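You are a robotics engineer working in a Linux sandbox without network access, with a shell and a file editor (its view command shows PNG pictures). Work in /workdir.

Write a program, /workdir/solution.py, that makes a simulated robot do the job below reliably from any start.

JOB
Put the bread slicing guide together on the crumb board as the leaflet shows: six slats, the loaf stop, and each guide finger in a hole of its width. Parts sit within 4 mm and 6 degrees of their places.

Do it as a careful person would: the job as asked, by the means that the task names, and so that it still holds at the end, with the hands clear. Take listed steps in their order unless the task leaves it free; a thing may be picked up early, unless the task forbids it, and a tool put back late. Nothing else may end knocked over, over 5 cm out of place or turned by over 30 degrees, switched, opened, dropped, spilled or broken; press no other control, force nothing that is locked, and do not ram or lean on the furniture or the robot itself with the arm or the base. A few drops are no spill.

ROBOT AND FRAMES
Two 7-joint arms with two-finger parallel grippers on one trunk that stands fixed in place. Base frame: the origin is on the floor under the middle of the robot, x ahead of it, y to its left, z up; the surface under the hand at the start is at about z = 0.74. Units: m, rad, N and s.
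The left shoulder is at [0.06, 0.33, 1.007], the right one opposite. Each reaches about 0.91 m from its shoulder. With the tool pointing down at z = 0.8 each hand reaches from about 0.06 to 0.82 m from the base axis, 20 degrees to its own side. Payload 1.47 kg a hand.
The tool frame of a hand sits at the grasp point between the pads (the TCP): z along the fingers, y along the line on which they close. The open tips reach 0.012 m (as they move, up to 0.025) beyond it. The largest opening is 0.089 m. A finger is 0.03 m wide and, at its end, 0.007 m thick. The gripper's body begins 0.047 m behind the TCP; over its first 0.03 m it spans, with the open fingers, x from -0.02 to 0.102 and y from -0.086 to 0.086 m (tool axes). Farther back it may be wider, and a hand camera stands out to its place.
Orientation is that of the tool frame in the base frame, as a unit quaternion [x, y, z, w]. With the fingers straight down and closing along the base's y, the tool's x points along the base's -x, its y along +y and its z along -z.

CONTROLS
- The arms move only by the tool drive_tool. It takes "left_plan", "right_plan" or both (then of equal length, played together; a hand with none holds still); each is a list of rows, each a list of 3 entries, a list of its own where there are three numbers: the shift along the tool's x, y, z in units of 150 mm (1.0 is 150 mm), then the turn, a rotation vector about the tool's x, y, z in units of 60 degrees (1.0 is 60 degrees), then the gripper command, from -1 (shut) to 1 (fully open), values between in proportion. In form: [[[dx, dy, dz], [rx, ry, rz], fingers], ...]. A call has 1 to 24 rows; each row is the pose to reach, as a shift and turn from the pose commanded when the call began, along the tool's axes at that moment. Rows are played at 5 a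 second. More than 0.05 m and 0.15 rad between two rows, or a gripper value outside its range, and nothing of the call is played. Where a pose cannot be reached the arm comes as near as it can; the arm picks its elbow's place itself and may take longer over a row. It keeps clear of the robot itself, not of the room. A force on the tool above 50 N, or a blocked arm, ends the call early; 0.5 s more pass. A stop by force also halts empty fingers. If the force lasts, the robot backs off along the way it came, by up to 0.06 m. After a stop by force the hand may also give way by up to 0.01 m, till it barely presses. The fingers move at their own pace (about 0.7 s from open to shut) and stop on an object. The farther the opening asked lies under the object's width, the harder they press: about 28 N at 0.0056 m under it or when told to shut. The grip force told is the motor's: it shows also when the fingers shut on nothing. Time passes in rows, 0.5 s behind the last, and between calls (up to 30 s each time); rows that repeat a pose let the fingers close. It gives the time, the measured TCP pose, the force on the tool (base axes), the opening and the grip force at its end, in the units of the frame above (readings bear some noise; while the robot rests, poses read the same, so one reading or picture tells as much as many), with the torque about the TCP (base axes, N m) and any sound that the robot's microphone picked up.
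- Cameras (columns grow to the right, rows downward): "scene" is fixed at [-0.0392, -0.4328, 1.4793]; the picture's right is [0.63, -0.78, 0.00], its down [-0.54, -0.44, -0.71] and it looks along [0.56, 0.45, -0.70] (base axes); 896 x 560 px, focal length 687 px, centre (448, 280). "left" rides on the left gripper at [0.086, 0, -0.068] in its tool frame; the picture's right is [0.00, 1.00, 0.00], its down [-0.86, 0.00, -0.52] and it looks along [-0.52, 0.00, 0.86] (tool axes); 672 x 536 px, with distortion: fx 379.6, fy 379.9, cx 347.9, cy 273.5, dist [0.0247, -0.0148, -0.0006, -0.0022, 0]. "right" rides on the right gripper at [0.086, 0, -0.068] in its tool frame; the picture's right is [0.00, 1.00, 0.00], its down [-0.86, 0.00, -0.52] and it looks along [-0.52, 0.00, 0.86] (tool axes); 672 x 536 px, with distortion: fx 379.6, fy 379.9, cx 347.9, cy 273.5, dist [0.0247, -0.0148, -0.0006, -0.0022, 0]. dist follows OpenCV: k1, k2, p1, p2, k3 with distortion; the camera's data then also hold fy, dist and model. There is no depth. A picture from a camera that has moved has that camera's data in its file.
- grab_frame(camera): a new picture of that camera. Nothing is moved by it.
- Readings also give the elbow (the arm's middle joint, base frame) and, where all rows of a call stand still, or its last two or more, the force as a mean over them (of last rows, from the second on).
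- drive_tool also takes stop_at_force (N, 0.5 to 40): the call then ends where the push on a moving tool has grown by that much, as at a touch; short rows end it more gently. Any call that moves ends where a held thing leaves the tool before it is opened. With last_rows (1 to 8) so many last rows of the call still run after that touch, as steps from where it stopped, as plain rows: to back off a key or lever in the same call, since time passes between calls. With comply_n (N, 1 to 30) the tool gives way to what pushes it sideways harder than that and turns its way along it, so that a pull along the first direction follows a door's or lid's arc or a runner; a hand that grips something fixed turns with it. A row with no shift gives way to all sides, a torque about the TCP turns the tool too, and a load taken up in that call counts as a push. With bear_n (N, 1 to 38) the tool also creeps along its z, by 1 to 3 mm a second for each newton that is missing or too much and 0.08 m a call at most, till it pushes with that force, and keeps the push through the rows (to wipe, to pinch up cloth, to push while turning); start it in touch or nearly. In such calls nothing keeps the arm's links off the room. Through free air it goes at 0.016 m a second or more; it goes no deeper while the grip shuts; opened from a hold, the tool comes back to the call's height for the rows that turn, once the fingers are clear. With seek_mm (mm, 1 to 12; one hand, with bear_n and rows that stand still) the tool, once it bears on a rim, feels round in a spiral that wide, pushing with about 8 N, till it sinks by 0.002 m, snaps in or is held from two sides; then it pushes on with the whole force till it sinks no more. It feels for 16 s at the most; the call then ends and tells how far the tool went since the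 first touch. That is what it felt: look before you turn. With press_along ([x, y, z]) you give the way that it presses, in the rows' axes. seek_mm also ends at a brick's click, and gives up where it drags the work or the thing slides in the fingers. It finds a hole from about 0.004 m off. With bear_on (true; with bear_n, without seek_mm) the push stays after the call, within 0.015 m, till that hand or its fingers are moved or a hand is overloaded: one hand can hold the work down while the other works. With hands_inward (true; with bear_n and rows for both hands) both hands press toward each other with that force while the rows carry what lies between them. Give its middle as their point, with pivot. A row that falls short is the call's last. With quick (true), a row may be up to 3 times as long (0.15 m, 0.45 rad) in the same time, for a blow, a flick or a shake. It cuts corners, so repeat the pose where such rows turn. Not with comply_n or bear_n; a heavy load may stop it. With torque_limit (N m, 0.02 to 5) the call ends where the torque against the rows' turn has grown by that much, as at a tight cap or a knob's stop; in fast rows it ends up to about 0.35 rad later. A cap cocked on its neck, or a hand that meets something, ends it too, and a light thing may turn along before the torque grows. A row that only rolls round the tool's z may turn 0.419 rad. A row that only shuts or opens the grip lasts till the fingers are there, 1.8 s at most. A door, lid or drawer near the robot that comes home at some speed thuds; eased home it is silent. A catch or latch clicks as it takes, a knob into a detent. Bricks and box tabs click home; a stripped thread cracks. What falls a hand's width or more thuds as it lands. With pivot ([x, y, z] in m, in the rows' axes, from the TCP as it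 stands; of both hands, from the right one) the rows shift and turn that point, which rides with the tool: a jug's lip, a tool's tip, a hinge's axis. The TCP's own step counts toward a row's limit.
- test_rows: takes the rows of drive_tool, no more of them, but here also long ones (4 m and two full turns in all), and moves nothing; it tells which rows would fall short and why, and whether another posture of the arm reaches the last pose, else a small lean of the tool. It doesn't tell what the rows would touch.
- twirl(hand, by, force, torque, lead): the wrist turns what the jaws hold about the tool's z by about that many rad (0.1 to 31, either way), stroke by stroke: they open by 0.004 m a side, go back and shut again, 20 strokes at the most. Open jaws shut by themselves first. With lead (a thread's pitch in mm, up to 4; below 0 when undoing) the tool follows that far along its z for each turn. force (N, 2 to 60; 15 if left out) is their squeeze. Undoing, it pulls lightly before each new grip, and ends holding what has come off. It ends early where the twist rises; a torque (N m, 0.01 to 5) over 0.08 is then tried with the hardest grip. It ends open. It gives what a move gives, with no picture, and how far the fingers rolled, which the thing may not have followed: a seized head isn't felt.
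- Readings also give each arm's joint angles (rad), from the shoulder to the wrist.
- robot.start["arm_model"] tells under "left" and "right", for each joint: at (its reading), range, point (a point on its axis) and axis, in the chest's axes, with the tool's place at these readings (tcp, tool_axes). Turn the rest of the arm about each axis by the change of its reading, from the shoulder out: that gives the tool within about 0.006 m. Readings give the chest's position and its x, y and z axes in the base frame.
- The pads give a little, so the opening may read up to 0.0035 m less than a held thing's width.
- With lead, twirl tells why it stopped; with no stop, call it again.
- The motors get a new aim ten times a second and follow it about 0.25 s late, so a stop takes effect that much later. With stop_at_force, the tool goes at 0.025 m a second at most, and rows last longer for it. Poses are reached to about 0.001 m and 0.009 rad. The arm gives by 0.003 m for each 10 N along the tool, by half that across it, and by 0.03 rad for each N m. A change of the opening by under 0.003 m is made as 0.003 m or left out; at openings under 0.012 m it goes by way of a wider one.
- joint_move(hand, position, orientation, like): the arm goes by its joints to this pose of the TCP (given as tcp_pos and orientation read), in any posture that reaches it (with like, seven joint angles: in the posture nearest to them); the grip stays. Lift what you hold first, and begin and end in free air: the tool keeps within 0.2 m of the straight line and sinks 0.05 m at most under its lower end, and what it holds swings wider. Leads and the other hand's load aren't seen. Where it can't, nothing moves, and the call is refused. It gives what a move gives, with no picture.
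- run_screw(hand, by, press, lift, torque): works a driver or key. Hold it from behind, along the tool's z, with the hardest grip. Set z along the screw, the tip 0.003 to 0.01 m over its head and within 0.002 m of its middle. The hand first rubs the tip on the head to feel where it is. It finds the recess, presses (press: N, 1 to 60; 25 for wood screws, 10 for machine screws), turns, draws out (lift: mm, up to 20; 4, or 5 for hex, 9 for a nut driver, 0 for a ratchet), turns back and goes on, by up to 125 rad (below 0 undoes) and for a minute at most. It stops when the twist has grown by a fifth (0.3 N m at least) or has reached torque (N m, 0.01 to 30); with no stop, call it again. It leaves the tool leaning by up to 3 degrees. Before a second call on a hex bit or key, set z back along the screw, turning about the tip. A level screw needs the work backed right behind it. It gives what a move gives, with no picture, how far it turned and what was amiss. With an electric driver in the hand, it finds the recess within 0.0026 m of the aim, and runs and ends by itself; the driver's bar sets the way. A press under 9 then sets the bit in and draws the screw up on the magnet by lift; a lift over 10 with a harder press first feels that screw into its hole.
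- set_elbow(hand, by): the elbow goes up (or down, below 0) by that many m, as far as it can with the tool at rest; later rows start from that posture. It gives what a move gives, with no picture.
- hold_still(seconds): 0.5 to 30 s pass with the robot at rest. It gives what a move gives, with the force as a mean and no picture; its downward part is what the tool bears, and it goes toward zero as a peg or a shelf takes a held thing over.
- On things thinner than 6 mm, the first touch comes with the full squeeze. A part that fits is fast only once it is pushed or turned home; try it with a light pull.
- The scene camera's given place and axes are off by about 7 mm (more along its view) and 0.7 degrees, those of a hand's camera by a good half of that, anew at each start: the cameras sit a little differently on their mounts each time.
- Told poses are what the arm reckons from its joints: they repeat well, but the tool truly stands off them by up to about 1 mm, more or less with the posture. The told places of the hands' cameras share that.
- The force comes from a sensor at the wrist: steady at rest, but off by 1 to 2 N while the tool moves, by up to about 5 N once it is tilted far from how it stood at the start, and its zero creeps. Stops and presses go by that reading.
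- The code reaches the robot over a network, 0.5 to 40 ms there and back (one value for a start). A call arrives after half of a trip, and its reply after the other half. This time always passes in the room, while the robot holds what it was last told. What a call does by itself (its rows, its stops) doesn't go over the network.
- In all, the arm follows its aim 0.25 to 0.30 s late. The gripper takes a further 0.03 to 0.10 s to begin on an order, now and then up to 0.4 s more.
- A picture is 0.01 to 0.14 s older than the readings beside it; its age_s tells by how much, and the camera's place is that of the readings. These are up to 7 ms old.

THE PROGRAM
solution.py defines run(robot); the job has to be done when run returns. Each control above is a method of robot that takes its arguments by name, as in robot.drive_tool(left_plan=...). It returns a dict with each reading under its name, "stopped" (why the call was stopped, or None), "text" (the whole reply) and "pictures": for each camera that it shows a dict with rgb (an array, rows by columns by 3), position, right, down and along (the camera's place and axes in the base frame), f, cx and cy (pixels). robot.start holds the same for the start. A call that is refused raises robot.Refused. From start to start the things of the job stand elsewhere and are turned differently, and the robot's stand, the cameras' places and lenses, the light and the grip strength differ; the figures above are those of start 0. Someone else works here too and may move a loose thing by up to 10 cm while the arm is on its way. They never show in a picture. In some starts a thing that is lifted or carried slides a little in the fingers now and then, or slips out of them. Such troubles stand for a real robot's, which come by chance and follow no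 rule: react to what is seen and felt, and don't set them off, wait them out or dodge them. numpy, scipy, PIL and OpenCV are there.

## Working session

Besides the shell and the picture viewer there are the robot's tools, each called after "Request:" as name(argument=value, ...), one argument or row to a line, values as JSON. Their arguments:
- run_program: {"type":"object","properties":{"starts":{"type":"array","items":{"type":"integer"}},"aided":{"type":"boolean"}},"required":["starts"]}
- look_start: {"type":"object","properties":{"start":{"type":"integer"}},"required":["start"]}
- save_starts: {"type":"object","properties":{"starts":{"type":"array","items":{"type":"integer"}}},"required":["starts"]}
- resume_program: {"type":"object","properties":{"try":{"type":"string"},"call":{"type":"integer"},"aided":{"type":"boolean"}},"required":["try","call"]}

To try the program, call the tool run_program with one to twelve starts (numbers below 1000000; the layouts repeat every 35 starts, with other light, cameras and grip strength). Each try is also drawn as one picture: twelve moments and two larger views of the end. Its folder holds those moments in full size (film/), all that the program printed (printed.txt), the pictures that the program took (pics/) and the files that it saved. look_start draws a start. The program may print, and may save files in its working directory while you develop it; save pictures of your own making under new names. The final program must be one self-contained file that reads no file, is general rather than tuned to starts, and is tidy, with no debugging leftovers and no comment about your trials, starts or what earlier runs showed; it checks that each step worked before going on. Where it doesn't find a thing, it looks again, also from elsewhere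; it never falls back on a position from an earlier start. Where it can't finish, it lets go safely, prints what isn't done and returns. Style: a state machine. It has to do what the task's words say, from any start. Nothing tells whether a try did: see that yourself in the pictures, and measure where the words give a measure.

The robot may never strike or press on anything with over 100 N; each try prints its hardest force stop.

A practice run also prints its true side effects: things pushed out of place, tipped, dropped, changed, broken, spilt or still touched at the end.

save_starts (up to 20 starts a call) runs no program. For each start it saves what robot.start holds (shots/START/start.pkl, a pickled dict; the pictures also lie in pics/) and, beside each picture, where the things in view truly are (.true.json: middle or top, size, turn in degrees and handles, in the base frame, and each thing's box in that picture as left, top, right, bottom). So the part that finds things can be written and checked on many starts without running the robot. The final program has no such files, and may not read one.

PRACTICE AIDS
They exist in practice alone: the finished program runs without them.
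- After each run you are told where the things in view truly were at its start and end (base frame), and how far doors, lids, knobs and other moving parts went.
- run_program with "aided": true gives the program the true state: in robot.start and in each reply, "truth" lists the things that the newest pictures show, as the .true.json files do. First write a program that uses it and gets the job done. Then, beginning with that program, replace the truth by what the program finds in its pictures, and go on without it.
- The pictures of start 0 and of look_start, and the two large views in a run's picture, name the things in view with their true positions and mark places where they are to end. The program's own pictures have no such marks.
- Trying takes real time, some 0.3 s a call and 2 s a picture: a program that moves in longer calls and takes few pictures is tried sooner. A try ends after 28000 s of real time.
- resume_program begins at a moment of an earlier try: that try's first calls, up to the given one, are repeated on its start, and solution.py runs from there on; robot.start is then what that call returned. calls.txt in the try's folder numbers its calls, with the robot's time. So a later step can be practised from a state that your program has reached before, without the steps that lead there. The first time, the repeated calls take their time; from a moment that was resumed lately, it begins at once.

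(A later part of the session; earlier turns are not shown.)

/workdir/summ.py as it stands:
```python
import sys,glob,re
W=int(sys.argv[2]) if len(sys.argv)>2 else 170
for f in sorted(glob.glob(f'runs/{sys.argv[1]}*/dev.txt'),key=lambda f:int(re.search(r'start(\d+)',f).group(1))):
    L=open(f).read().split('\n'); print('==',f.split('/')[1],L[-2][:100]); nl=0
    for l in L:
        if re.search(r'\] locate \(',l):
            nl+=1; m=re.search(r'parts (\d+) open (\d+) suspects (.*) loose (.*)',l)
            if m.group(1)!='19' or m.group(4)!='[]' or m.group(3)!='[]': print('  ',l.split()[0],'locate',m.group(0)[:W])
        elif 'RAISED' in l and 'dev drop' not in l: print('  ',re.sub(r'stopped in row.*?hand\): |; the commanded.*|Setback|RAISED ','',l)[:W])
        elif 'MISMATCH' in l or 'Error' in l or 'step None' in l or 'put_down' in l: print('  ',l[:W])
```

Request:
run_program(
  starts=[1,2,4,5,8,10,12,14,15,16,17,19],
  aided=true,
)

```text
start 1: the program ran to its end; ended at 2827 s after 1986 calls; force stops 0; side effects: none; picture: runs/016_start1/film.png
truly, at the start (base frame, m): crumb board middle [0.645, 0.173, 0.756], turned -86.0 degrees; board slat middle [0.477, 0.178, 0.746], turned 38.0 degrees; board slat middle [0.568, -0.105, 0.746], turned -4.0 degrees; board slat middle [0.458, 0.4, 0.746], turned 170.0 degrees; board slat middle [0.478, 0.026, 0.746], turned 146.0 degrees; board slat middle [0.543, 0.404, 0.746], turned 9.0 degrees; board slat middle [0.554, -0.219, 0.746], turned -91.0 degrees; loaf stop middle [0.803, 0.082, 0.78], turned 11.0 degrees; narrow guide finger middle [0.755, -0.131, 0.798], turned -95.0 degrees; narrow guide finger middle [0.704, -0.067, 0.798], turned -95.0 degrees; medium guide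 finger middle [0.76, -0.072, 0.798], turned -95.0 degrees; medium guide finger middle [0.75, -0.191, 0.798], turned -95.0 degrees; wide guide finger middle [0.694, -0.186, 0.798], turned -95.0 degrees; wide guide finger middle [0.699, -0.126, 0.798], turned -95.0 degrees; narrow guide finger middle [0.633, 0.421, 0.798], turned -78.0 degrees; narrow guide finger middle [0.687, 0.432, 0.798], turned -78.0 degrees
truly, at the end (base frame, m): crumb board middle [0.644, 0.173, 0.756], turned -86.0 degrees; board slat middle [0.644, 0.182, 0.766], turned 94.0 degrees; board slat middle [0.65, 0.105, 0.766], turned 94.0 degrees; board slat middle [0.647, 0.144, 0.766], turned -86.0 degrees; board slat middle [0.638, 0.26, 0.766], turned -86.0 degrees; board slat middle [0.641, 0.221, 0.766], turned 94.0 degrees; board slat middle [0.653, 0.066, 0.766], turned 94.0 degrees; loaf stop middle [0.636, 0.292, 0.79], turned 94.0 degrees; narrow guide finger middle [0.558, 0.252, 0.802], turned 4.0 degrees; narrow guide finger middle [0.557, 0.268, 0.802], turned -176.0 degrees; medium guide finger middle [0.56, 0.233, 0.802], turned -86.0 degrees; medium guide finger middle [0.561, 0.211, 0.802], turned -86.0 degrees; wide guide finger middle [0.566, 0.155, 0.802], turned -86.0 degrees; wide guide finger middle [0.563, 0.185, 0.802], turned -86.0 degrees; narrow guide finger middle [0.717, 0.28, 0.802], turned -86.0 degrees; narrow guide finger middle [0.718, 0.264, 0.802], turned 4.0 degrees
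align: dev drop
carry: dev drop
approach: the slat is not where it was
align: dev drop
carry: dev drop
carry: dev drop
grip: the jaws did not close on the wide guide finger
grip: the jaws did not close on the wide guide finger
carry: dev drop
approach: the narrow guide finger is not where it was
carry: dev drop
align: dev drop
align: dev drop
align: dev drop
align: dev drop
The slicing guide is put together.

start 2: the program ran to its end; ended at 3602 s after 2423 calls; force stops 0; side effects: none; picture: runs/016_start2/film.png
truly, at the start (base frame, m): crumb board middle [0.561, 0.022, 0.756], turned -96.0 degrees; board slat middle [0.407, 0.082, 0.746], turned 168.0 degrees; board slat middle [0.4, -0.201, 0.746], turned -10.0 degrees; board slat middle [0.487, 0.255, 0.746], turned -66.0 degrees; board slat middle [0.465, -0.335, 0.746], turned -71.0 degrees; board slat middle [0.51, 0.411, 0.746], turned 73.0 degrees; board slat middle [0.737, -0.433, 0.746], turned 101.0 degrees; loaf stop middle [0.727, 0.031, 0.78], turned 17.0 degrees; narrow guide finger middle [0.727, -0.247, 0.798], turned -78.0 degrees; narrow guide finger middle [0.659, -0.2, 0.798], turned -78.0 degrees; medium guide finger middle [0.714, -0.189, 0.798], turned -78.0 degrees; medium guide finger middle [0.739, -0.306, 0.798], turned -78.0 degrees; wide guide finger middle [0.684, -0.318, 0.798], turned -78.0 degrees; wide guide finger middle [0.672, -0.259, 0.798], turned -78.0 degrees; narrow guide finger middle [0.624, 0.228, 0.798], turned -87.0 degrees; narrow guide finger middle [0.68, 0.231, 0.798], turned -87.0 degrees
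truly, at the end (base frame, m): crumb board middle [0.565, 0.02, 0.756], turned -97.0 degrees; board slat middle [0.57, 0.069, 0.766], turned 83.0 degrees; board slat middle [0.562, -0.009, 0.766], turned -97.0 degrees; board slat middle [0.566, 0.03, 0.766], turned 83.0 degrees; board slat middle [0.552, -0.086, 0.766], turned 83.0 degrees; board slat middle [0.575, 0.108, 0.766], turned -96.0 degrees; board slat middle [0.557, -0.047, 0.766], turned 83.0 degrees; loaf stop middle [0.578, 0.138, 0.79], turned 83.0 degrees; narrow guide finger middle [0.656, 0.111, 0.802], turned -7.0 degrees; narrow guide finger middle [0.495, 0.114, 0.802], turned 173.0 degrees; medium guide finger middle [0.491, 0.073, 0.802], turned 83.0 degrees; medium guide finger middle [0.652, 0.077, 0.802], turned -97.0 degrees; wide guide finger middle [0.643, -0.001, 0.802], turned 84.0 degrees; wide guide finger middle [0.487, 0.047, 0.802], turned -97.0 degrees; narrow guide finger middle [0.654, 0.095, 0.802], turned 173.0 degrees; narrow guide finger middle [0.497, 0.13, 0.803], turned 83.0 degrees
align: dev drop
carry: dev drop
approach: the slat is not where it was
carry: the right hand did not get there: stopped in row 3 (right hand): the held thing left the tool; the commanded pose is now the measured one
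carry: the right hand did not get there: stopped in row 3 (right hand): the held thing left the tool; the commanded pose is now the measured one
align: dev drop
withdraw: the left hand did not get there: stopped in row 3 (left hand): the held thing left the tool; the commanded pose is now the measured one
align: dev drop
align: dev drop
align: dev drop
align: dev drop
carry: dev drop
grip: the jaws did not close on the narrow guide finger
align: dev drop
carry: the left hand did not get there: stopped in row 3 (left hand): the held thing left the tool; the commanded pose is now the measured one
grip: the jaws did not close on the narrow guide finger
carry: the left hand did not get there: stopped in row 3 (left hand): the held thing left the tool; the commanded pose is now the measured one
carry: dev drop
choose: no way was found to bring the next part to its seat
carry: the left hand did not get there: stopped in row 5 (left hand): the held thing left the tool; the commanded pose is now the measured one
The slicing guide is put together.

start 4: the program ran to its end; ended at 1632 s after 1178 calls; force stops 0; side effects: none; picture: runs/016_start4/film.png
truly, at the start (base frame, m): crumb board middle [0.518, 0.119, 0.756], turned 86.0 degrees; board slat middle [0.351, -0.032, 0.746], turned 171.0 degrees; board slat middle [0.386, -0.231, 0.746], turned 179.0 degrees; board slat middle [0.522, 0.379, 0.746], turned -44.0 degrees; board slat middle [0.446, -0.173, 0.746], turned 8.0 degrees; board slat middle [0.376, 0.158, 0.746], turned 3.0 degrees; board slat middle [0.55, -0.181, 0.746], turned -174.0 degrees; loaf stop middle [0.66, 0.043, 0.78], turned -7.0 degrees; narrow guide finger middle [0.684, -0.152, 0.798], turned -83.0 degrees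; narrow guide finger middle [0.621, -0.1, 0.798], turned -83.0 degrees; medium guide finger middle [0.676, -0.093, 0.798], turned -83.0 degrees; medium guide finger middle [0.691, -0.212, 0.798], turned -83.0 degrees; wide guide finger middle [0.635, -0.219, 0.798], turned -83.0 degrees; wide guide finger middle [0.628, -0.159, 0.798], turned -83.0 degrees; narrow guide finger middle [0.657, 0.326, 0.798], turned -92.0 degrees; narrow guide finger middle [0.713, 0.324, 0.798], turned -92.0 degrees
truly, at the end (base frame, m): crumb board middle [0.518, 0.119, 0.756], turned 86.0 degrees; board slat middle [0.523, 0.186, 0.766], turned -94.0 degrees; board slat middle [0.512, 0.031, 0.766], turned -94.0 degrees; board slat middle [0.518, 0.108, 0.766], turned -94.0 degrees; board slat middle [0.526, 0.226, 0.766], turned 86.0 degrees; board slat middle [0.515, 0.07, 0.766], turned 86.0 degrees; board slat middle [0.521, 0.148, 0.766], turned 86.0 degrees; loaf stop middle [0.509, 0.0, 0.79], turned -94.0 degrees; narrow guide finger middle [0.591, 0.012, 0.802], turned 176.0 degrees; narrow guide finger middle [0.592, 0.028, 0.802], turned -4.0 degrees; medium guide finger middle [0.595, 0.068, 0.802], turned -94.0 degrees; medium guide finger middle [0.436, 0.081, 0.802], turned -94.0 degrees; wide guide finger middle [0.439, 0.136, 0.802], turned -94.0 degrees; wide guide finger middle [0.437, 0.107, 0.802], turned -94.0 degrees; narrow guide finger middle [0.431, 0.024, 0.802], turned -94.0 degrees; narrow guide finger middle [0.433, 0.04, 0.802], turned -94.0 degrees
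align: dev drop
align: dev drop
align: dev drop
align: dev drop
align: dev drop
carry: dev drop
The slicing guide is put together.

start 5: the program ran to its end; ended at 1897 s after 1277 calls; force stops 0; side effects: guide slat3 on the floor; picture: runs/016_start5/film.png
truly, at the start (base frame, m): crumb board middle [0.574, -0.02, 0.756], turned -91.0 degrees; board slat middle [0.845, 0.355, 0.746], turned -22.0 degrees; board slat middle [0.405, -0.281, 0.746], turned -177.0 degrees; board slat middle [0.484, 0.194, 0.746], turned -136.0 degrees; board slat middle [0.526, -0.285, 0.746], turned -4.0 degrees; board slat middle [0.583, 0.363, 0.746], turned -15.0 degrees; board slat middle [0.725, -0.343, 0.746], turned 169.0 degrees; loaf stop middle [0.695, -0.058, 0.78], turned -2.0 degrees; narrow guide finger middle [0.637, -0.273, 0.798], turned -93.0 degrees; narrow guide finger middle [0.585, -0.21, 0.798], turned -93.0 degrees; medium guide finger middle [0.641, -0.213, 0.798], turned -93.0 degrees; medium guide finger middle [0.634, -0.333, 0.798], turned -93.0 degrees; wide guide finger middle [0.578, -0.33, 0.798], turned -93.0 degrees; wide guide finger middle [0.582, -0.27, 0.798], turned -93.0 degrees; narrow guide finger middle [0.671, 0.167, 0.798], turned -84.0 degrees; narrow guide finger middle [0.727, 0.173, 0.798], turned -84.0 degrees
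truly, at the end (base frame, m): 
carry: dev drop
align: dev drop
align: dev drop
align: dev drop
carry: dev drop
not found yet: slat
not found yet: slat
not found yet: slat
choose: no way was found to bring the next part to its seat
choose: no way was found to bring the next part to its seat
choose: no way was found to bring the next part to its seat
choose: no way was found to bring the next part to its seat
choose: no way was found to bring the next part to its seat
choose: no way was found to bring the next part to its seat
choose: no way was found to bring the next part to its seat
choose: no way was found to bring the next part to its seat
choose: no way was found to bring the next part to its seat
choose: no way was found to bring the next part to its seat
choose: no way was found to bring the next part to its seat
choose: no way was found to bring the next part to its seat
Not done: slat (step 2), loaf stop (step 3), narrow guide finger (step 4), narrow guide finger (step 4), medium guide finger (step 4), medium guide finger (step 4), wide guide finger (step 4), wide guide finger (step 4), narrow guide finger (step 5), narrow guide finger (step 5), medium guide finger (step 5), medium guide finger (step 5), wide guide finger (step 5), wide guide finger (step 5)

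start 8: the program ran to its end; ended at 3854 s after 2502 calls; force stops 0; side effects: none; picture: runs/016_start8/film.png
truly, at the start (base frame, m): crumb board middle [0.492, 0.064, 0.756], turned -86.0 degrees; board slat middle [0.405, 0.322, 0.746], turned 26.0 degrees; board slat middle [0.306, -0.205, 0.746], turned 11.0 degrees; board slat middle [0.317, 0.029, 0.746], turned 36.0 degrees; board slat middle [0.394, -0.172, 0.746], turned -8.0 degrees; board slat middle [0.672, 0.434, 0.746], turned -174.0 degrees; board slat middle [0.448, -0.177, 0.746], turned -1.0 degrees; loaf stop middle [0.636, 0.117, 0.78], turned -5.0 degrees; narrow guide finger middle [0.615, -0.199, 0.798], turned -75.0 degrees; narrow guide finger middle [0.545, -0.156, 0.798], turned -75.0 degrees; medium guide finger middle [0.599, -0.141, 0.798], turned -75.0 degrees; medium guide finger middle [0.631, -0.257, 0.798], turned -75.0 degrees; wide guide finger middle [0.577, -0.272, 0.798], turned -75.0 degrees; wide guide finger middle [0.561, -0.214, 0.798], turned -75.0 degrees; narrow guide finger middle [0.535, 0.306, 0.798], turned -89.0 degrees; narrow guide finger middle [0.591, 0.306, 0.798], turned -89.0 degrees
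truly, at the end (base frame, m): crumb board middle [0.479, 0.064, 0.756], turned -90.0 degrees; board slat middle [0.48, -0.043, 0.766], turned 90.0 degrees; board slat middle [0.479, 0.152, 0.766], turned 91.0 degrees; board slat middle [0.48, -0.004, 0.766], turned -89.0 degrees; board slat middle [0.48, 0.074, 0.766], turned -90.0 degrees; board slat middle [0.479, 0.113, 0.766], turned -90.0 degrees; board slat middle [0.48, 0.035, 0.766], turned 91.0 degrees; loaf stop middle [0.479, 0.183, 0.79], turned -90.0 degrees; narrow guide finger middle [0.314, 0.098, 0.746], turned -128.0 degrees; narrow guide finger middle [0.399, 0.149, 0.802], turned -90.0 degrees; medium guide finger middle [0.399, 0.107, 0.802], turned -90.0 degrees; medium guide finger middle [0.399, 0.13, 0.802], turned -90.0 degrees; wide guide finger middle [0.559, 0.082, 0.802], turned -90.0 degrees; wide guide finger middle [0.399, 0.081, 0.802], turned -90.0 degrees; narrow guide finger middle [0.559, 0.15, 0.802], turned -180.0 degrees; narrow guide finger middle [0.558, 0.166, 0.802], turned 90.0 degrees
align: dev drop
carry: no place was found for the slat in the right hand
carry: no place was found for the slat in the right hand
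carry: no place was found for the slat in the right hand
carry: dev drop
carry: the left hand did not get there: stopped in row 3 (left hand): the held thing left the tool; the commanded pose is now the measured one
carry: dev drop
approach: the slat is not where it was
carry: the left hand did not get there: stopped in row 3 (left hand): the held thing left the tool; the commanded pose is now the measured one
carry: dev drop
carry: dev drop
carry: dev drop
carry: dev drop
not found yet: wide guide finger, narrow guide finger
not found yet: wide guide finger, medium guide finger, narrow guide finger
not found yet: wide guide finger, medium guide finger, narrow guide finger
carry: the crumb board is not where it was
carry: the crumb board is not where it was
carry: the crumb board is not where it was
carry: the narrow guide finger cannot be brought into its seat
approach: it found no way there; nothing moved
approach: it found no way there; nothing moved
approach: it found no way there; nothing moved
approach: it found no way there; nothing moved
approach: it found no way there; nothing moved
approach: it found no way there; nothing moved
approach: it found no way there; nothing moved
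approach: it found no way there; nothing moved
approach: it found no way there; nothing moved
approach: it found no way there; nothing moved
approach: it found no way there; nothing moved
approach: it found no way there; nothing moved
Not done: narrow guide finger (step 5)

start 10: the program ran to its end; ended at 2239 s after 1543 calls; force stops 0; side effects: none; picture: runs/016_start10/film.png
truly, at the start (base frame, m): crumb board middle [0.538, 0.112, 0.756], turned -85.0 degrees; board slat middle [0.454, 0.327, 0.746], turned -60.0 degrees; board slat middle [0.453, -0.074, 0.746], turned -91.0 degrees; board slat middle [0.369, 0.194, 0.746], turned 11.0 degrees; board slat middle [0.365, -0.227, 0.746], turned 27.0 degrees; board slat middle [0.507, 0.468, 0.746], turned -151.0 degrees; board slat middle [0.493, -0.227, 0.746], turned -20.0 degrees; loaf stop middle [0.673, 0.059, 0.78], turned -4.0 degrees; narrow guide finger middle [0.662, -0.175, 0.798], turned -89.0 degrees; narrow guide finger middle [0.605, -0.116, 0.798], turned -89.0 degrees; medium guide finger middle [0.661, -0.115, 0.798], turned -89.0 degrees; medium guide finger middle [0.663, -0.235, 0.798], turned -89.0 degrees; wide guide finger middle [0.607, -0.236, 0.798], turned -89.0 degrees; wide guide finger middle [0.606, -0.176, 0.798], turned -89.0 degrees; narrow guide finger middle [0.626, 0.328, 0.798], turned -100.0 degrees; narrow guide finger middle [0.681, 0.318, 0.798], turned -100.0 degrees
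truly, at the end (base frame, m): crumb board middle [0.538, 0.112, 0.756], turned -85.0 degrees; board slat middle [0.534, 0.161, 0.766], turned 95.0 degrees; board slat middle [0.541, 0.083, 0.766], turned -86.0 degrees; board slat middle [0.547, 0.005, 0.766], turned -86.0 degrees; board slat middle [0.544, 0.044, 0.766], turned 94.0 degrees; board slat middle [0.531, 0.2, 0.766], turned -86.0 degrees; board slat middle [0.538, 0.122, 0.766], turned -85.0 degrees; loaf stop middle [0.529, 0.231, 0.79], turned 94.0 degrees; narrow guide finger middle [0.452, 0.19, 0.802], turned 95.0 degrees; narrow guide finger middle [0.45, 0.207, 0.802], turned 4.0 degrees; medium guide finger middle [0.453, 0.172, 0.802], turned -85.0 degrees; medium guide finger middle [0.455, 0.15, 0.802], turned -85.0 degrees; wide guide finger middle [0.457, 0.124, 0.802], turned -86.0 degrees; wide guide finger middle [0.46, 0.094, 0.802], turned 95.0 degrees; narrow guide finger middle [0.611, 0.203, 0.802], turned -175.0 degrees; narrow guide finger middle [0.61, 0.219, 0.802], turned -85.0 degrees
carry: dev drop
carry: dev drop
align: dev drop
align: dev drop
carry: dev drop
carry: dev drop
carry: dev drop
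align: dev drop
The slicing guide is put together.

start 12: the program ran to its end; ended at 2454 s after 1707 calls; force stops 0; side effects: none; picture: runs/016_start12/film.png
truly, at the start (base frame, m): crumb board middle [0.536, 0.091, 0.756], turned -88.0 degrees; board slat middle [0.371, 0.092, 0.746], turned -10.0 degrees; board slat middle [0.36, -0.145, 0.746], turned -147.0 degrees; board slat middle [0.474, 0.5, 0.746], turned -113.0 degrees; board slat middle [0.503, -0.189, 0.746], turned -129.0 degrees; board slat middle [0.434, 0.367, 0.746], turned -139.0 degrees; board slat middle [0.57, -0.361, 0.746], turned -64.0 degrees; loaf stop middle [0.677, 0.14, 0.78], turned 15.0 degrees; narrow guide finger middle [0.707, -0.165, 0.798], turned -77.0 degrees; narrow guide finger middle [0.639, -0.12, 0.798], turned -77.0 degrees; medium guide finger middle [0.694, -0.107, 0.798], turned -77.0 degrees; medium guide finger middle [0.721, -0.224, 0.798], turned -77.0 degrees; wide guide finger middle [0.667, -0.237, 0.798], turned -77.0 degrees; wide guide finger middle [0.653, -0.178, 0.798], turned -77.0 degrees; narrow guide finger middle [0.62, 0.351, 0.798], turned -73.0 degrees; narrow guide finger middle [0.674, 0.367, 0.798], turned -73.0 degrees
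truly, at the end (base frame, m): crumb board middle [0.501, 0.128, 0.756], turned -91.0 degrees; board slat middle [0.5, 0.06, 0.766], turned 89.0 degrees; board slat middle [0.501, 0.138, 0.766], turned 89.0 degrees; board slat middle [0.499, 0.021, 0.766], turned -91.0 degrees; board slat middle [0.502, 0.177, 0.766], turned 89.0 degrees; board slat middle [0.502, 0.216, 0.766], turned 89.0 degrees; board slat middle [0.5, 0.099, 0.766], turned -91.0 degrees; loaf stop middle [0.502, 0.247, 0.79], turned -91.0 degrees; narrow guide finger middle [0.422, 0.214, 0.802], turned 90.0 degrees; narrow guide finger middle [0.422, 0.23, 0.802], turned -91.0 degrees; medium guide finger middle [0.421, 0.195, 0.802], turned 89.0 degrees; medium guide finger middle [0.421, 0.173, 0.802], turned -91.0 degrees; wide guide finger middle [0.581, 0.115, 0.802], turned 89.0 degrees; wide guide finger middle [0.421, 0.148, 0.802], turned -91.0 degrees; narrow guide finger middle [0.581, 0.212, 0.802], turned 179.0 degrees; narrow guide finger middle [0.582, 0.229, 0.802], turned 179.0 degrees
align: dev drop
align: dev drop
carry: dev drop
carry: dev drop
align: dev drop
align: dev drop
carry: dev drop
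carry: the left hand did not get there: stopped in row 4 (left hand): the force on the tool changed by as much as was asked; the commanded pose now lies on the row's line, as far along as the tool got
carry: dev drop
carry: dev drop
align: dev drop
carry: dev drop
align: dev drop
align: dev drop
The slicing guide is put together.

start 14: the program ran to its end; ended at 2079 s after 1450 calls; force stops 0; side effects: none; picture: runs/016_start14/film.png
truly, at the start (base frame, m): crumb board middle [0.601, 0.077, 0.756], turned -93.0 degrees; board slat middle [0.44, 0.182, 0.746], turned -19.0 degrees; board slat middle [0.419, 0.02, 0.746], turned 23.0 degrees; board slat middle [0.471, 0.34, 0.746], turned 141.0 degrees; board slat middle [0.769, 0.014, 0.746], turned -178.0 degrees; board slat middle [0.6, 0.357, 0.746], turned -3.0 degrees; board slat middle [0.512, -0.156, 0.746], turned -10.0 degrees; loaf stop middle [0.727, 0.146, 0.78], turned -1.0 degrees; narrow guide finger middle [0.738, -0.2, 0.798], turned -114.0 degrees; narrow guide finger middle [0.711, -0.123, 0.798], turned -114.0 degrees; medium guide finger middle [0.762, -0.145, 0.798], turned -114.0 degrees; medium guide finger middle [0.714, -0.255, 0.798], turned -114.0 degrees; wide guide finger middle [0.663, -0.233, 0.798], turned -114.0 degrees; wide guide finger middle [0.687, -0.178, 0.798], turned -114.0 degrees; narrow guide finger middle [0.708, 0.313, 0.798], turned -94.0 degrees; narrow guide finger middle [0.764, 0.309, 0.798], turned -94.0 degrees
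truly, at the end (base frame, m): crumb board middle [0.601, 0.077, 0.756], turned -93.0 degrees; board slat middle [0.6, 0.048, 0.766], turned -93.0 degrees; board slat middle [0.602, 0.087, 0.766], turned -93.0 degrees; board slat middle [0.604, 0.126, 0.766], turned 87.0 degrees; board slat middle [0.596, -0.029, 0.766], turned -93.0 degrees; board slat middle [0.598, 0.009, 0.766], turned -93.0 degrees; board slat middle [0.606, 0.165, 0.766], turned -93.0 degrees; loaf stop middle [0.607, 0.196, 0.79], turned -93.0 degrees; narrow guide finger middle [0.527, 0.182, 0.802], turned -3.0 degrees; narrow guide finger middle [0.526, 0.166, 0.802], turned 177.0 degrees; medium guide finger middle [0.525, 0.147, 0.802], turned -93.0 degrees; medium guide finger middle [0.524, 0.125, 0.802], turned -93.0 degrees; wide guide finger middle [0.522, 0.099, 0.802], turned 87.0 degrees; wide guide finger middle [0.521, 0.069, 0.802], turned 87.0 degrees; narrow guide finger middle [0.686, 0.158, 0.802], turned -93.0 degrees; narrow guide finger middle [0.687, 0.174, 0.802], turned 177.0 degrees
align: dev drop
carry: dev drop
carry: dev drop
carry: dev drop
carry: dev drop
align: dev drop
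align: dev drop
align: dev drop
align: dev drop
The slicing guide is put together.

start 15: the program ran to its end; ended at 4068 s after 2778 calls; force stops 1, the hardest at 50 N; side effects: guide back4 on the floor; picture: runs/016_start15/film.png
truly, at the start (base frame, m): crumb board middle [0.592, 0.072, 0.756], turned -90.0 degrees; board slat middle [0.426, 0.211, 0.746], turned 20.0 degrees; board slat middle [0.485, -0.249, 0.746], turned -171.0 degrees; board slat middle [0.438, 0.381, 0.746], turned -12.0 degrees; board slat middle [0.425, -0.042, 0.746], turned -153.0 degrees; board slat middle [0.542, 0.395, 0.746], turned -28.0 degrees; board slat middle [0.592, -0.166, 0.746], turned 2.0 degrees; loaf stop middle [0.75, 0.091, 0.78], turned -18.0 degrees; narrow guide finger middle [0.715, -0.185, 0.798], turned -96.0 degrees; narrow guide finger middle [0.666, -0.119, 0.798], turned -96.0 degrees; medium guide finger middle [0.721, -0.125, 0.798], turned -96.0 degrees; medium guide finger middle [0.708, -0.244, 0.798], turned -96.0 degrees; wide guide finger middle [0.652, -0.238, 0.798], turned -96.0 degrees; wide guide finger middle [0.659, -0.179, 0.798], turned -96.0 degrees; narrow guide finger middle [0.673, 0.332, 0.798], turned -100.0 degrees; narrow guide finger middle [0.728, 0.323, 0.798], turned -100.0 degrees
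truly, at the end (base frame, m): crumb board middle [0.538, 0.087, 0.756], turned -97.0 degrees; board slat middle [0.535, 0.058, 0.766], turned -97.0 degrees; board slat middle [0.53, 0.019, 0.766], turned 83.0 degrees; board slat middle [0.545, 0.135, 0.766], turned 83.0 degrees; board slat middle [0.55, 0.174, 0.766], turned -97.0 degrees; board slat middle [0.525, -0.019, 0.766], turned -97.0 degrees; board slat middle [0.54, 0.097, 0.766], turned 83.0 degrees; loaf stop middle [0.553, 0.205, 0.79], turned 83.0 degrees; narrow guide finger middle [0.471, 0.197, 0.802], turned 173.0 degrees; narrow guide finger middle [0.47, 0.181, 0.802], turned 173.0 degrees; medium guide finger middle [0.467, 0.162, 0.802], turned 83.0 degrees; medium guide finger middle [0.464, 0.141, 0.802], turned -97.0 degrees; wide guide finger middle [0.461, 0.115, 0.802], turned 83.0 degrees; narrow guide finger middle [0.629, 0.162, 0.802], turned 173.0 degrees; narrow guide finger middle [0.63, 0.178, 0.802], turned 83.0 degrees; medium guide finger middle [0.623, 0.121, 0.802], turned -97.0 degrees
align: dev drop
align: dev drop
carry: dev drop
carry: dev drop
align: dev drop
carry: dev drop
carry: dev drop
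align: dev drop
carry: the left hand did not get there: stopped in row 4 (left hand): the force on the tool changed by as much as was asked; the commanded pose now lies on the row's line, as far along as the tool got
carry: dev drop
grip: the jaws did not close on the slat
align: dev drop
align: dev drop
carry: dev drop
align: dev drop
not found yet: wide guide finger
not found yet: wide guide finger
not found yet: wide guide finger
carry: dev drop
align: dev drop
align: dev drop
choose: no way was found to bring the next part to its seat
not found yet: wide guide finger
not found yet: wide guide finger
not found yet: wide guide finger
choose: no way was found to bring the next part to its seat
choose: no way was found to bring the next part to its seat
choose: no way was found to bring the next part to its seat
choose: no way was found to bring the next part to its seat
choose: no way was found to bring the next part to its seat
choose: no way was found to bring the next part to its seat
choose: no way was found to bring the next part to its seat
choose: no way was found to bring the next part to its seat
choose: no way was found to bring the next part to its seat
choose: no way was found to bring the next part to its seat
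choose: no way was found to bring the next part to its seat
Not done: wide guide finger (step 5)

start 16: the program ran to its end; ended at 3222 s after 2215 calls; force stops 0; side effects: none; picture: runs/016_start16/film.png
truly, at the start (base frame, m): crumb board middle [0.538, -0.01, 0.756], turned 162.0 degrees; board slat middle [0.437, 0.246, 0.746], turned -16.0 degrees; board slat middle [0.627, -0.232, 0.746], turned 85.0 degrees; board slat middle [0.776, 0.189, 0.746], turned -17.0 degrees; board slat middle [0.862, -0.338, 0.746], turned 139.0 degrees; board slat middle [0.512, 0.222, 0.746], turned 5.0 degrees; board slat middle [0.485, -0.306, 0.746], turned 154.0 degrees; loaf stop middle [0.736, -0.08, 0.78], turned 12.0 degrees; narrow guide finger middle [0.663, -0.389, 0.798], turned -111.0 degrees; narrow guide finger middle [0.632, -0.313, 0.798], turned -111.0 degrees; medium guide finger middle [0.685, -0.332, 0.798], turned -111.0 degrees; medium guide finger middle [0.642, -0.445, 0.798], turned -111.0 degrees; wide guide finger middle [0.59, -0.425, 0.798], turned -111.0 degrees; wide guide finger middle [0.611, -0.369, 0.798], turned -111.0 degrees; narrow guide finger middle [0.621, 0.219, 0.798], turned -97.0 degrees; narrow guide finger middle [0.677, 0.212, 0.798], turned -97.0 degrees
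truly, at the end (base frame, m): crumb board middle [0.538, -0.01, 0.756], turned 162.0 degrees; board slat middle [0.547, -0.013, 0.766], turned 162.0 degrees; board slat middle [0.585, -0.025, 0.766], turned -18.0 degrees; board slat middle [0.473, 0.011, 0.766], turned 163.0 degrees; board slat middle [0.436, 0.023, 0.766], turned 162.0 degrees; board slat middle [0.511, -0.001, 0.766], turned -17.0 degrees; board slat middle [0.622, -0.037, 0.766], turned -18.0 degrees; loaf stop middle [0.651, -0.045, 0.79], turned -18.0 degrees; narrow guide finger middle [0.595, -0.112, 0.802], turned -18.0 degrees; narrow guide finger middle [0.61, -0.117, 0.802], turned -108.0 degrees; medium guide finger middle [0.625, 0.047, 0.802], turned 162.0 degrees; medium guide finger middle [0.556, -0.099, 0.802], turned -17.0 degrees; wide guide finger middle [0.551, 0.07, 0.802], turned -18.0 degrees; wide guide finger middle [0.579, 0.061, 0.802], turned 163.0 degrees; narrow guide finger middle [0.658, 0.036, 0.802], turned -108.0 degrees; narrow guide finger middle [0.643, 0.041, 0.802], turned -108.0 degrees
carry: dev drop
align: dev drop
carry: the left hand did not get there: stopped in row 1 (left hand): the held thing left the tool; the commanded pose is now the measured one
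carry: dev drop
carry: dev drop
carry: dev drop
carry: dev drop
carry: dev drop
carry: dev drop
align: dev drop
align: dev drop
align: dev drop
carry: dev drop
align: dev drop
carry: dev drop
align: dev drop
carry: the left hand did not get there: stopped in row 4 (left hand): the held thing left the tool; the commanded pose is now the measured one
carry: dev drop
The slicing guide is put together.

start 17: the program ran to its end; ended at 3988 s after 2560 calls; force stops 0; side effects: none; picture: runs/016_start17/film.png
truly, at the start (base frame, m): crumb board middle [0.433, 0.094, 0.756], turned -83.0 degrees; board slat middle [0.376, 0.34, 0.746], turned 90.0 degrees; board slat middle [0.304, -0.228, 0.746], turned -50.0 degrees; board slat middle [0.387, 0.409, 0.746], turned 82.0 degrees; board slat middle [0.764, -0.096, 0.746], turned 173.0 degrees; board slat middle [0.266, 0.134, 0.746], turned 19.0 degrees; board slat middle [0.409, -0.231, 0.746], turned 6.0 degrees; loaf stop middle [0.596, 0.159, 0.78], turned -6.0 degrees; narrow guide finger middle [0.58, -0.184, 0.798], turned -84.0 degrees; narrow guide finger middle [0.518, -0.13, 0.798], turned -84.0 degrees; medium guide finger middle [0.574, -0.124, 0.798], turned -84.0 degrees; medium guide finger middle [0.586, -0.244, 0.798], turned -84.0 degrees; wide guide finger middle [0.53, -0.249, 0.798], turned -84.0 degrees; wide guide finger middle [0.524, -0.19, 0.798], turned -84.0 degrees; narrow guide finger middle [0.492, 0.34, 0.798], turned -97.0 degrees; narrow guide finger middle [0.548, 0.333, 0.798], turned -97.0 degrees
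truly, at the end (base frame, m): crumb board middle [0.432, 0.097, 0.756], turned -83.0 degrees; board slat middle [0.422, 0.184, 0.766], turned 97.0 degrees; board slat middle [0.431, 0.106, 0.766], turned -83.0 degrees; board slat middle [0.426, 0.145, 0.766], turned -83.0 degrees; board slat middle [0.445, -0.01, 0.766], turned -83.0 degrees; board slat middle [0.436, 0.068, 0.766], turned 97.0 degrees; board slat middle [0.441, 0.029, 0.766], turned 97.0 degrees; loaf stop middle [0.418, 0.215, 0.79], turned -83.0 degrees; narrow guide finger middle [0.343, 0.172, 0.802], turned 97.0 degrees; narrow guide finger middle [0.341, 0.187, 0.802], turned 7.0 degrees; medium guide finger middle [0.504, 0.172, 0.802], turned -83.0 degrees; medium guide finger middle [0.345, 0.152, 0.802], turned -83.0 degrees; wide guide finger middle [0.51, 0.124, 0.802], turned 97.0 degrees; wide guide finger middle [0.351, 0.105, 0.802], turned -83.0 degrees; narrow guide finger middle [0.502, 0.19, 0.802], turned -173.0 degrees; narrow guide finger middle [0.5, 0.206, 0.802], turned 7.0 degrees
align: dev drop
grip: the slat did not come along
carry: dev drop
carry: dev drop
carry: dev drop
align: dev drop
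carry: dev drop
align: dev drop
not found yet: slat
carry: dev drop
carry: dev drop
carry: the right hand did not get there: stopped in row 14 (right hand): the held thing left the tool; the commanded pose is now the measured one
align: the left hand did not get there: stopped in row 4 (left hand): the held thing left the tool; the commanded pose is now the measured one
carry: dev drop
align: dev drop
carry: dev drop
carry: dev drop
carry: dev drop
align: dev drop
align: dev drop
align: dev drop
carry: dev drop
carry: dev drop
The slicing guide is put together.

start 19: the program ran to its end; ended at 3907 s after 2613 calls; force stops 0; side effects: none; picture: runs/016_start19/film.png
truly, at the start (base frame, m): crumb board middle [0.616, 0.003, 0.756], turned -92.0 degrees; board slat middle [0.485, 0.135, 0.746], turned -174.0 degrees; board slat middle [0.461, -0.162, 0.746], turned -169.0 degrees; board slat middle [0.501, 0.325, 0.746], turned -162.0 degrees; board slat middle [0.524, -0.286, 0.746], turned 2.0 degrees; board slat middle [0.592, 0.322, 0.746], turned -162.0 degrees; board slat middle [0.57, -0.311, 0.746], turned 1.0 degrees; loaf stop middle [0.795, -0.036, 0.78], turned 13.0 degrees; narrow guide finger middle [0.72, -0.324, 0.798], turned -86.0 degrees; narrow guide finger middle [0.66, -0.268, 0.798], turned -86.0 degrees; medium guide finger middle [0.716, -0.265, 0.798], turned -86.0 degrees; medium guide finger middle [0.724, -0.384, 0.798], turned -86.0 degrees; wide guide finger middle [0.668, -0.388, 0.798], turned -86.0 degrees; wide guide finger middle [0.664, -0.328, 0.798], turned -86.0 degrees; narrow guide finger middle [0.748, 0.197, 0.798], turned -78.0 degrees; narrow guide finger middle [0.802, 0.209, 0.798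], turned -78.0 degrees
truly, at the end (base frame, m): crumb board middle [0.625, 0.039, 0.756], turned -98.0 degrees; board slat middle [0.627, 0.049, 0.766], turned -98.0 degrees; board slat middle [0.632, 0.088, 0.766], turned 82.0 degrees; board slat middle [0.637, 0.127, 0.766], turned 82.0 degrees; board slat middle [0.61, -0.066, 0.766], turned 82.0 degrees; board slat middle [0.622, 0.011, 0.766], turned 82.0 degrees; board slat middle [0.616, -0.028, 0.766], turned -98.0 degrees; loaf stop middle [0.641, 0.157, 0.79], turned 82.0 degrees; narrow guide finger middle [0.716, 0.113, 0.802], turned 82.0 degrees; narrow guide finger middle [0.557, 0.135, 0.802], turned 82.0 degrees; medium guide finger middle [0.552, 0.094, 0.802], turned 82.0 degrees; medium guide finger middle [0.713, 0.094, 0.802], turned -98.0 degrees; wide guide finger middle [0.544, 0.039, 0.802], turned 82.0 degrees; wide guide finger middle [0.703, 0.017, 0.802], turned 82.0 degrees; narrow guide finger middle [0.56, 0.151, 0.802], turned 82.0 degrees; narrow guide finger middle [0.718, 0.129, 0.802], turned 172.0 degrees
carry: dev drop
align: dev drop
align: dev drop
align: dev drop
align: dev drop
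carry: dev drop
align: dev drop
align: dev drop
align: dev drop
carry: dev drop
carry: dev drop
carry: dev drop
align: dev drop
carry: dev drop
carry: dev drop
grip: the jaws did not close on the narrow guide finger
align: dev drop
carry: dev drop
carry: dev drop
align: dev drop
carry: dev drop
carry: dev drop
The slicing guide is put together.
```

```bash
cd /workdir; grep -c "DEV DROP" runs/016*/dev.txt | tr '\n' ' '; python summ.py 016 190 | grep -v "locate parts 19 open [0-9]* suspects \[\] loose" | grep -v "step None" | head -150
```

```text
runs/016_start1/dev.txt:11 runs/016_start10/dev.txt:8 runs/016_start12/dev.txt:13 runs/016_start14/dev.txt:9 runs/016_start15/dev.txt:16 runs/016_start16/dev.txt:16 runs/016_start17/dev.txt:19 runs/016_start19/dev.txt:21 runs/016_start2/dev.txt:10 runs/016_start4/dev.txt:6 runs/016_start5/dev.txt:5 runs/016_start8/dev.txt:7 == 016_start1 [1986 2827s] report (0.0) open 0
   [132 197s]   T MISMATCH 7.2 board slat [0.638, 0.26, 0.766] yaw 94.0 tilt 0
   [311 454s] approach ('the slat is not where it was')
   [962 1369s] grip ('the jaws did not close on the wide guide finger')
   [1018 locate parts 19 open 9 suspects [[0.646, 0.179, 0.768]] loose ['wide guide finger [0.671, 0.192, 0.778] up[-0.02, 1.0, -0.0]']
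   [1034 1487s] grip ('the jaws did not close on the wide guide finger')
   [1239 1789s]   T MISMATCH 26.0 narrow guide finger [0.634, 0.417, 0.799] yaw -78.0 tilt 6
   [1243 1803s] approach ('the narrow guide finger is not where it was')
== 016_start2 [2423 3602s] report (0.0) open 0
   [313 457s] approach ('the slat is not where it was')
   [439 632s] carry ('the right hand did not get there: the held thing left the tool
   [509 731s] carry ('the right hand did not get there: the held thing left the tool
   [678 970s] withdraw ('the left hand did not get there: the held thing left the tool
   [1416 2036s] grip ('the jaws did not close on the narrow guide finger')
   [1915 2777s] carry ('the left hand did not get there: the held thing left the tool
   [1987 2892s] grip ('the jaws did not close on the narrow guide finger')
   [2060 3016s] carry ('the left hand did not get there: the held thing left the tool
   [2188 3213s] choose ('no way was found to bring the next part to its seat')
   [2286 3406s] carry ('the left hand did not get there: the held thing left the tool
== 016_start4 [1178 1632s] report (0.0) open 0
== 016_start5 [1277 1897s] report (0.0) open 14
   [532 772s]   T MISMATCH 1166.8 board slat [-0.28, -0.348, 0.03] yaw -104.0 tilt 123
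   [532 locate parts 18 open 15 suspects [] loose []
   [582 846s]   T MISMATCH 1166.0 board slat [-0.28, -0.348, 0.03] yaw -104.0 tilt 123
   [582 locate parts 18 open 15 suspects [] loose []
   [632 918s]   T MISMATCH 1166.6 board slat [-0.28, -0.348, 0.03] yaw -104.0 tilt 123
   [632 locate parts 18 open 15 suspects [] loose []
   [682 993s]   T MISMATCH 1166.6 board slat [-0.28, -0.348, 0.03] yaw -104.0 tilt 123
   [682 locate parts 18 open 15 suspects [] loose []
   [723 1063s] choose ('no way was found to bring the next part to its seat')
   [777 1137s]   T MISMATCH 393.4 board slat [0.845, 0.355, 0.746] yaw -22.0 tilt 0
   [777 1137s]   T MISMATCH 1156.9 board slat [-0.28, -0.348, 0.03] yaw -104.0 tilt 123
   [777 locate parts 18 open 14 suspects [] loose []
   [777 1137s] choose ('no way was found to bring the next part to its seat')
   [827 1216s]   T MISMATCH 393.4 board slat [0.845, 0.355, 0.746] yaw -22.0 tilt 0
   [827 1216s]   T MISMATCH 1157.1 board slat [-0.28, -0.348, 0.03] yaw -104.0 tilt 123
   [827 locate parts 18 open 14 suspects [] loose []
   [827 1216s] choose ('no way was found to bring the next part to its seat')
   [877 1292s]   T MISMATCH 393.4 board slat [0.845, 0.355, 0.746] yaw -22.0 tilt 0
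   [877 1292s]   T MISMATCH 1157.1 board slat [-0.28, -0.348, 0.03] yaw -104.0 tilt 123
   [877 locate parts 18 open 14 suspects [] loose []
   [877 1292s] choose ('no way was found to bring the next part to its seat')
   [927 1365s]   T MISMATCH 393.5 board slat [0.845, 0.355, 0.746] yaw -22.0 tilt 0
   [927 1365s]   T MISMATCH 1156.8 board slat [-0.28, -0.348, 0.03] yaw -104.0 tilt 123
   [927 locate parts 18 open 14 suspects [] loose []
   [927 1365s] choose ('no way was found to bring the next part to its seat')
   [977 1440s]   T MISMATCH 393.1 board slat [0.845, 0.355, 0.746] yaw -22.0 tilt 0
   [977 1440s]   T MISMATCH 1157.1 board slat [-0.28, -0.348, 0.03] yaw -104.0 tilt 123
   [977 locate parts 18 open 14 suspects [] loose []
   [977 1440s] choose ('no way was found to bring the next part to its seat')
   [1027 1515s]   T MISMATCH 393.4 board slat [0.845, 0.355, 0.746] yaw -22.0 tilt 0
   [1027 1515s]   T MISMATCH 1157.1 board slat [-0.28, -0.348, 0.03] yaw -104.0 tilt 123
   [1027 locate parts 18 open 14 suspects [] loose []
   [1027 1515s] choose ('no way was found to bring the next part to its seat')
   [1077 1595s]   T MISMATCH 393.3 board slat [0.845, 0.355, 0.746] yaw -22.0 tilt 0
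   [1077 1595s]   T MISMATCH 1157.1 board slat [-0.28, -0.348, 0.03] yaw -104.0 tilt 123
   [1077 locate parts 18 open 14 suspects [] loose []
   [1077 1595s] choose ('no way was found to bring the next part to its seat')
   [1127 1672s]   T MISMATCH 393.0 board slat [0.845, 0.355, 0.746] yaw -22.0 tilt 0
   [1127 1672s]   T MISMATCH 1156.7 board slat [-0.28, -0.348, 0.03] yaw -104.0 tilt 123
   [1127 locate parts 18 open 14 suspects [] loose []
   [1127 1672s] choose ('no way was found to bring the next part to its seat')
   [1177 1746s]   T MISMATCH 393.5 board slat [0.845, 0.355, 0.746] yaw -22.0 tilt 0
   [1177 1746s]   T MISMATCH 1156.8 board slat [-0.28, -0.348, 0.03] yaw -104.0 tilt 123
   [1177 locate parts 18 open 14 suspects [] loose []
   [1177 1746s] choose ('no way was found to bring the next part to its seat')
   [1227 1821s]   T MISMATCH 393.0 board slat [0.845, 0.355, 0.746] yaw -22.0 tilt 0
   [1227 1821s]   T MISMATCH 1157.0 board slat [-0.28, -0.348, 0.03] yaw -104.0 tilt 123
   [1227 locate parts 18 open 14 suspects [] loose []
   [1227 1821s] choose ('no way was found to bring the next part to its seat')
   [1277 1897s]   T MISMATCH 393.4 board slat [0.845, 0.355, 0.746] yaw -22.0 tilt 0
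   [1277 1897s]   T MISMATCH 1156.7 board slat [-0.28, -0.348, 0.03] yaw -104.0 tilt 123
   [1277 locate parts 18 open 14 suspects [] loose []
   [1277 1897s] choose ('no way was found to bring the next part to its seat')
   [1277 1897s]   T MISMATCH 393.4 board slat [0.845, 0.355, 0.746] yaw -22.0 tilt 0
   [1277 1897s]   T MISMATCH 1156.7 board slat [-0.28, -0.348, 0.03] yaw -104.0 tilt 123
== 016_start8 [2502 3854s] report (0.0) open 1
   [296 424s] carry ('no place was found for the slat in the right hand')
   [299 426s] carry ('no place was found for the slat in the right hand')
   [301 428s] carry ('no place was found for the slat in the right hand')
   [304 437s] put_down (1.5) 
   [453 648s] carry ('the left hand did not get there: the held thing left the tool
   [591 842s] approach ('the slat is not where it was')
   [749 1068s] carry ('the left hand did not get there: the held thing left the tool
   [1417 1980s]   T MISMATCH 85.3 narrow guide finger [0.616, -0.203, 0.799] yaw -75.0 tilt 6
   [1417 locate parts 19 open 4 suspects [[0.617, -0.205, 0.798]] loose ['medium guide finger [0.609, -0.166, 0.806] up[-0.58, -0.07, 0.81]', 'narrow guide finger [0.506, 0.097, 0.766] up[0.66, 0.73, 0.19]'
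   [1556 2237s]   T MISMATCH 194.8 narrow guide finger [0.412, 0.05, 0.861] yaw -136.0 tilt 90
   [1556 2237s]   T MISMATCH 159.9 wide guide finger [0.411, 0.076, 0.802] yaw -86.0 tilt 0
   [1556 locate parts 16 open 4 suspects [[0.407, 0.057, 0.827], [0.418, 0.078, 0.816], [0.424, 0.052, 0.827]] loose []
   [1627 2358s]   T MISMATCH 194.7 narrow guide finger [0.412, 0.05, 0.861] yaw -136.0 tilt 90
   [1627 2358s]   T MISMATCH 22.9 medium guide finger [0.409, 0.101, 0.802] yaw -86.0 tilt 0
   [1627 2358s]   T MISMATCH 159.8 wide guide finger [0.411, 0.076, 0.802] yaw -86.0 tilt 0
   [1627 locate parts 15 open 5 suspects [[0.406, 0.048, 0.795], [0.404, 0.079, 0.816], [0.409, 0.105, 0.793]] loose []
   [1698 2491s]   T MISMATCH 194.6 narrow guide finger [0.412, 0.05, 0.861] yaw -136.0 tilt 90
   [1698 2491s]   T MISMATCH 23.0 medium guide finger [0.409, 0.101, 0.802] yaw -86.0 tilt 0
   [1698 2491s]   T MISMATCH 159.9 wide guide finger [0.411, 0.076, 0.802] yaw -86.0 tilt 0
   [1698 locate parts 15 open 5 suspects [[0.407, 0.042, 0.796], [0.406, 0.077, 0.808], [0.406, 0.103, 0.802]] loose []
   [1769 2622s]   T MISMATCH 195.0 narrow guide finger [0.412, 0.05, 0.861] yaw -136.0 tilt 90
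   [1769 2622s]   T MISMATCH 23.1 medium guide finger [0.409, 0.101, 0.802] yaw -86.0 tilt 0
   [1769 2622s]   T MISMATCH 160.0 wide guide finger [0.411, 0.076, 0.802] yaw -86.0 tilt 0
   [1769 locate parts 15 open 5 suspects [[0.406, 0.083, 0.799], [0.409, 0.046, 0.792], [0.412, 0.048, 0.862]] loose []
   [1787 2664s] carry ('the crumb board is not where it was')
   [1790 2666s] carry ('the crumb board is not where it was')
   [1792 2667s] carry ('the crumb board is not where it was')
   [1793 2668s] carry ('the narrow guide finger cannot be brought into its seat')
   [1797 2679s] put_down (0.0) 
   [1873 locate parts 19 open 2 suspects [[0.395, 0.104, 0.802], [0.397, 0.083, 0.823], [0.399, 0.081, 0.816]] loose ['narrow guide finger [0.313, 0.098, 0.746] up[0.0, 1.0, -0.0]', 'narrow guide finger [0.
   [1907 2878s] approach Refused('it found no way there; nothing moved')
   [1981 2992s] approach Refused('it found no way there; nothing moved')
   [2033 3080s] approach Refused('it found no way there; nothing moved')
   [2085 3167s] approach Refused('it found no way there; nothing moved')
   [2137 3249s] approach Refused('it found no way there; nothing moved')
   [2189 3332s] approach Refused('it found no way there; nothing moved')
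   [2241 3417s] approach Refused('it found no way there; nothing moved')
   [2293 3503s] approach Refused('it found no way there; nothing moved')
   [2345 3584s] approach Refused('it found no way there; nothing moved')
   [2397 3668s] approach Refused('it found no way there; nothing moved')
   [2449 3755s] approach Refused('it found no way there; nothing moved')
   [2501 3836s] approach Refused('it found no way there; nothing moved')
== 016_start10 [1543 2239s] report (0.0) open 0
== 016_start12 [1707 2454s] report (0.0) open 0
   [740 1062s] carry ("the left hand did not get there: the force on the tool changed by as much as was asked
   [1145 1634s]   T MISMATCH 3.9 wide guide finger [0.667, -0.237, 0.798] yaw -77.0 tilt 0
== 016_start14 [1450 2079s] report (0.0) open 0
== 016_start15 [2778 4068s] report (0.0) open 1
   [387 556s]   T MISMATCH 5.2 board slat [0.591, 0.004, 0.766] yaw 90.0 tilt 0
   [671 959s]   T MISMATCH 8.3 board slat [0.592, 0.16, 0.766] yaw -90.0 tilt 0
   [848 1222s] carry ("the left hand did not get there: the force on the tool changed by as much as was asked
   [917 1310s]   T MISMATCH 5.2 board slat [0.549, 0.174, 0.766] yaw -97.0 tilt 0
   [963 1387s] grip ('the jaws did not close on the slat')
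   [1605 2270s]   T MISMATCH 922.3 wide guide finger [0.176, 0.236, 0.006] yaw -109.0 tilt 90
   [1605 locate parts 18 open 6 suspects [] loose []
   [1655 2344s]   T MISMATCH 922.8 wide guide finger [0.176, 0.236, 0.006] yaw -109.0 tilt 90
   [1655 locate parts 18 open 6 suspects [] loose []
   [1705 2414s]   T MISMATCH 922.1 wide guide finger [0.176, 0.236, 0.006] yaw -109.0 tilt 90
   [1705 locate parts 18 open 6 suspects [] loose []
   [1755 2487s]   T MISMATCH 922.7 wide guide finger [0.176, 0.236, 0.006] yaw -109.0 tilt 90
   [1755 locate parts 18 open 6 suspects [] loose []
   [1827 2596s]   T MISMATCH 840.0 wide guide finger [0.176, 0.236, 0.006] yaw -109.0 tilt 90
   [1827 locate parts 18 open 6 suspects [] loose ['wide guide finger [0.435, 0.094, 0.793] up[0.0, 0.0, 1.0]']
   [1939 2753s]   T MISMATCH 854.6 wide guide finger [0.176, 0.236, 0.006] yaw -109.0 tilt 90
   [1939 locate parts 18 open 4 suspects [] loose []
   [2020 2872s]   T MISMATCH 851.1 wide guide finger [0.176, 0.236, 0.006] yaw -109.0 tilt 90
   [2074 3004s] choose ('no way was found to bring the next part to its seat')
   [2128 3106s]   T MISMATCH 854.6 wide guide finger [0.176, 0.236, 0.006] yaw -109.0 tilt 90
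   [2128 locate parts 18 open 1 suspects [] loose []
   [2178 3174s]   T MISMATCH 854.5 wide guide finger [0.176, 0.236, 0.006] yaw -109.0 tilt 90
   [2178 locate parts 18 open 1 suspects [] loose []
   [2228 3248s]   T MISMATCH 853.4 wide guide finger [0.176, 0.236, 0.006] yaw -109.0 tilt 90
   [2228 locate parts 18 open 1 suspects [] loose []
```

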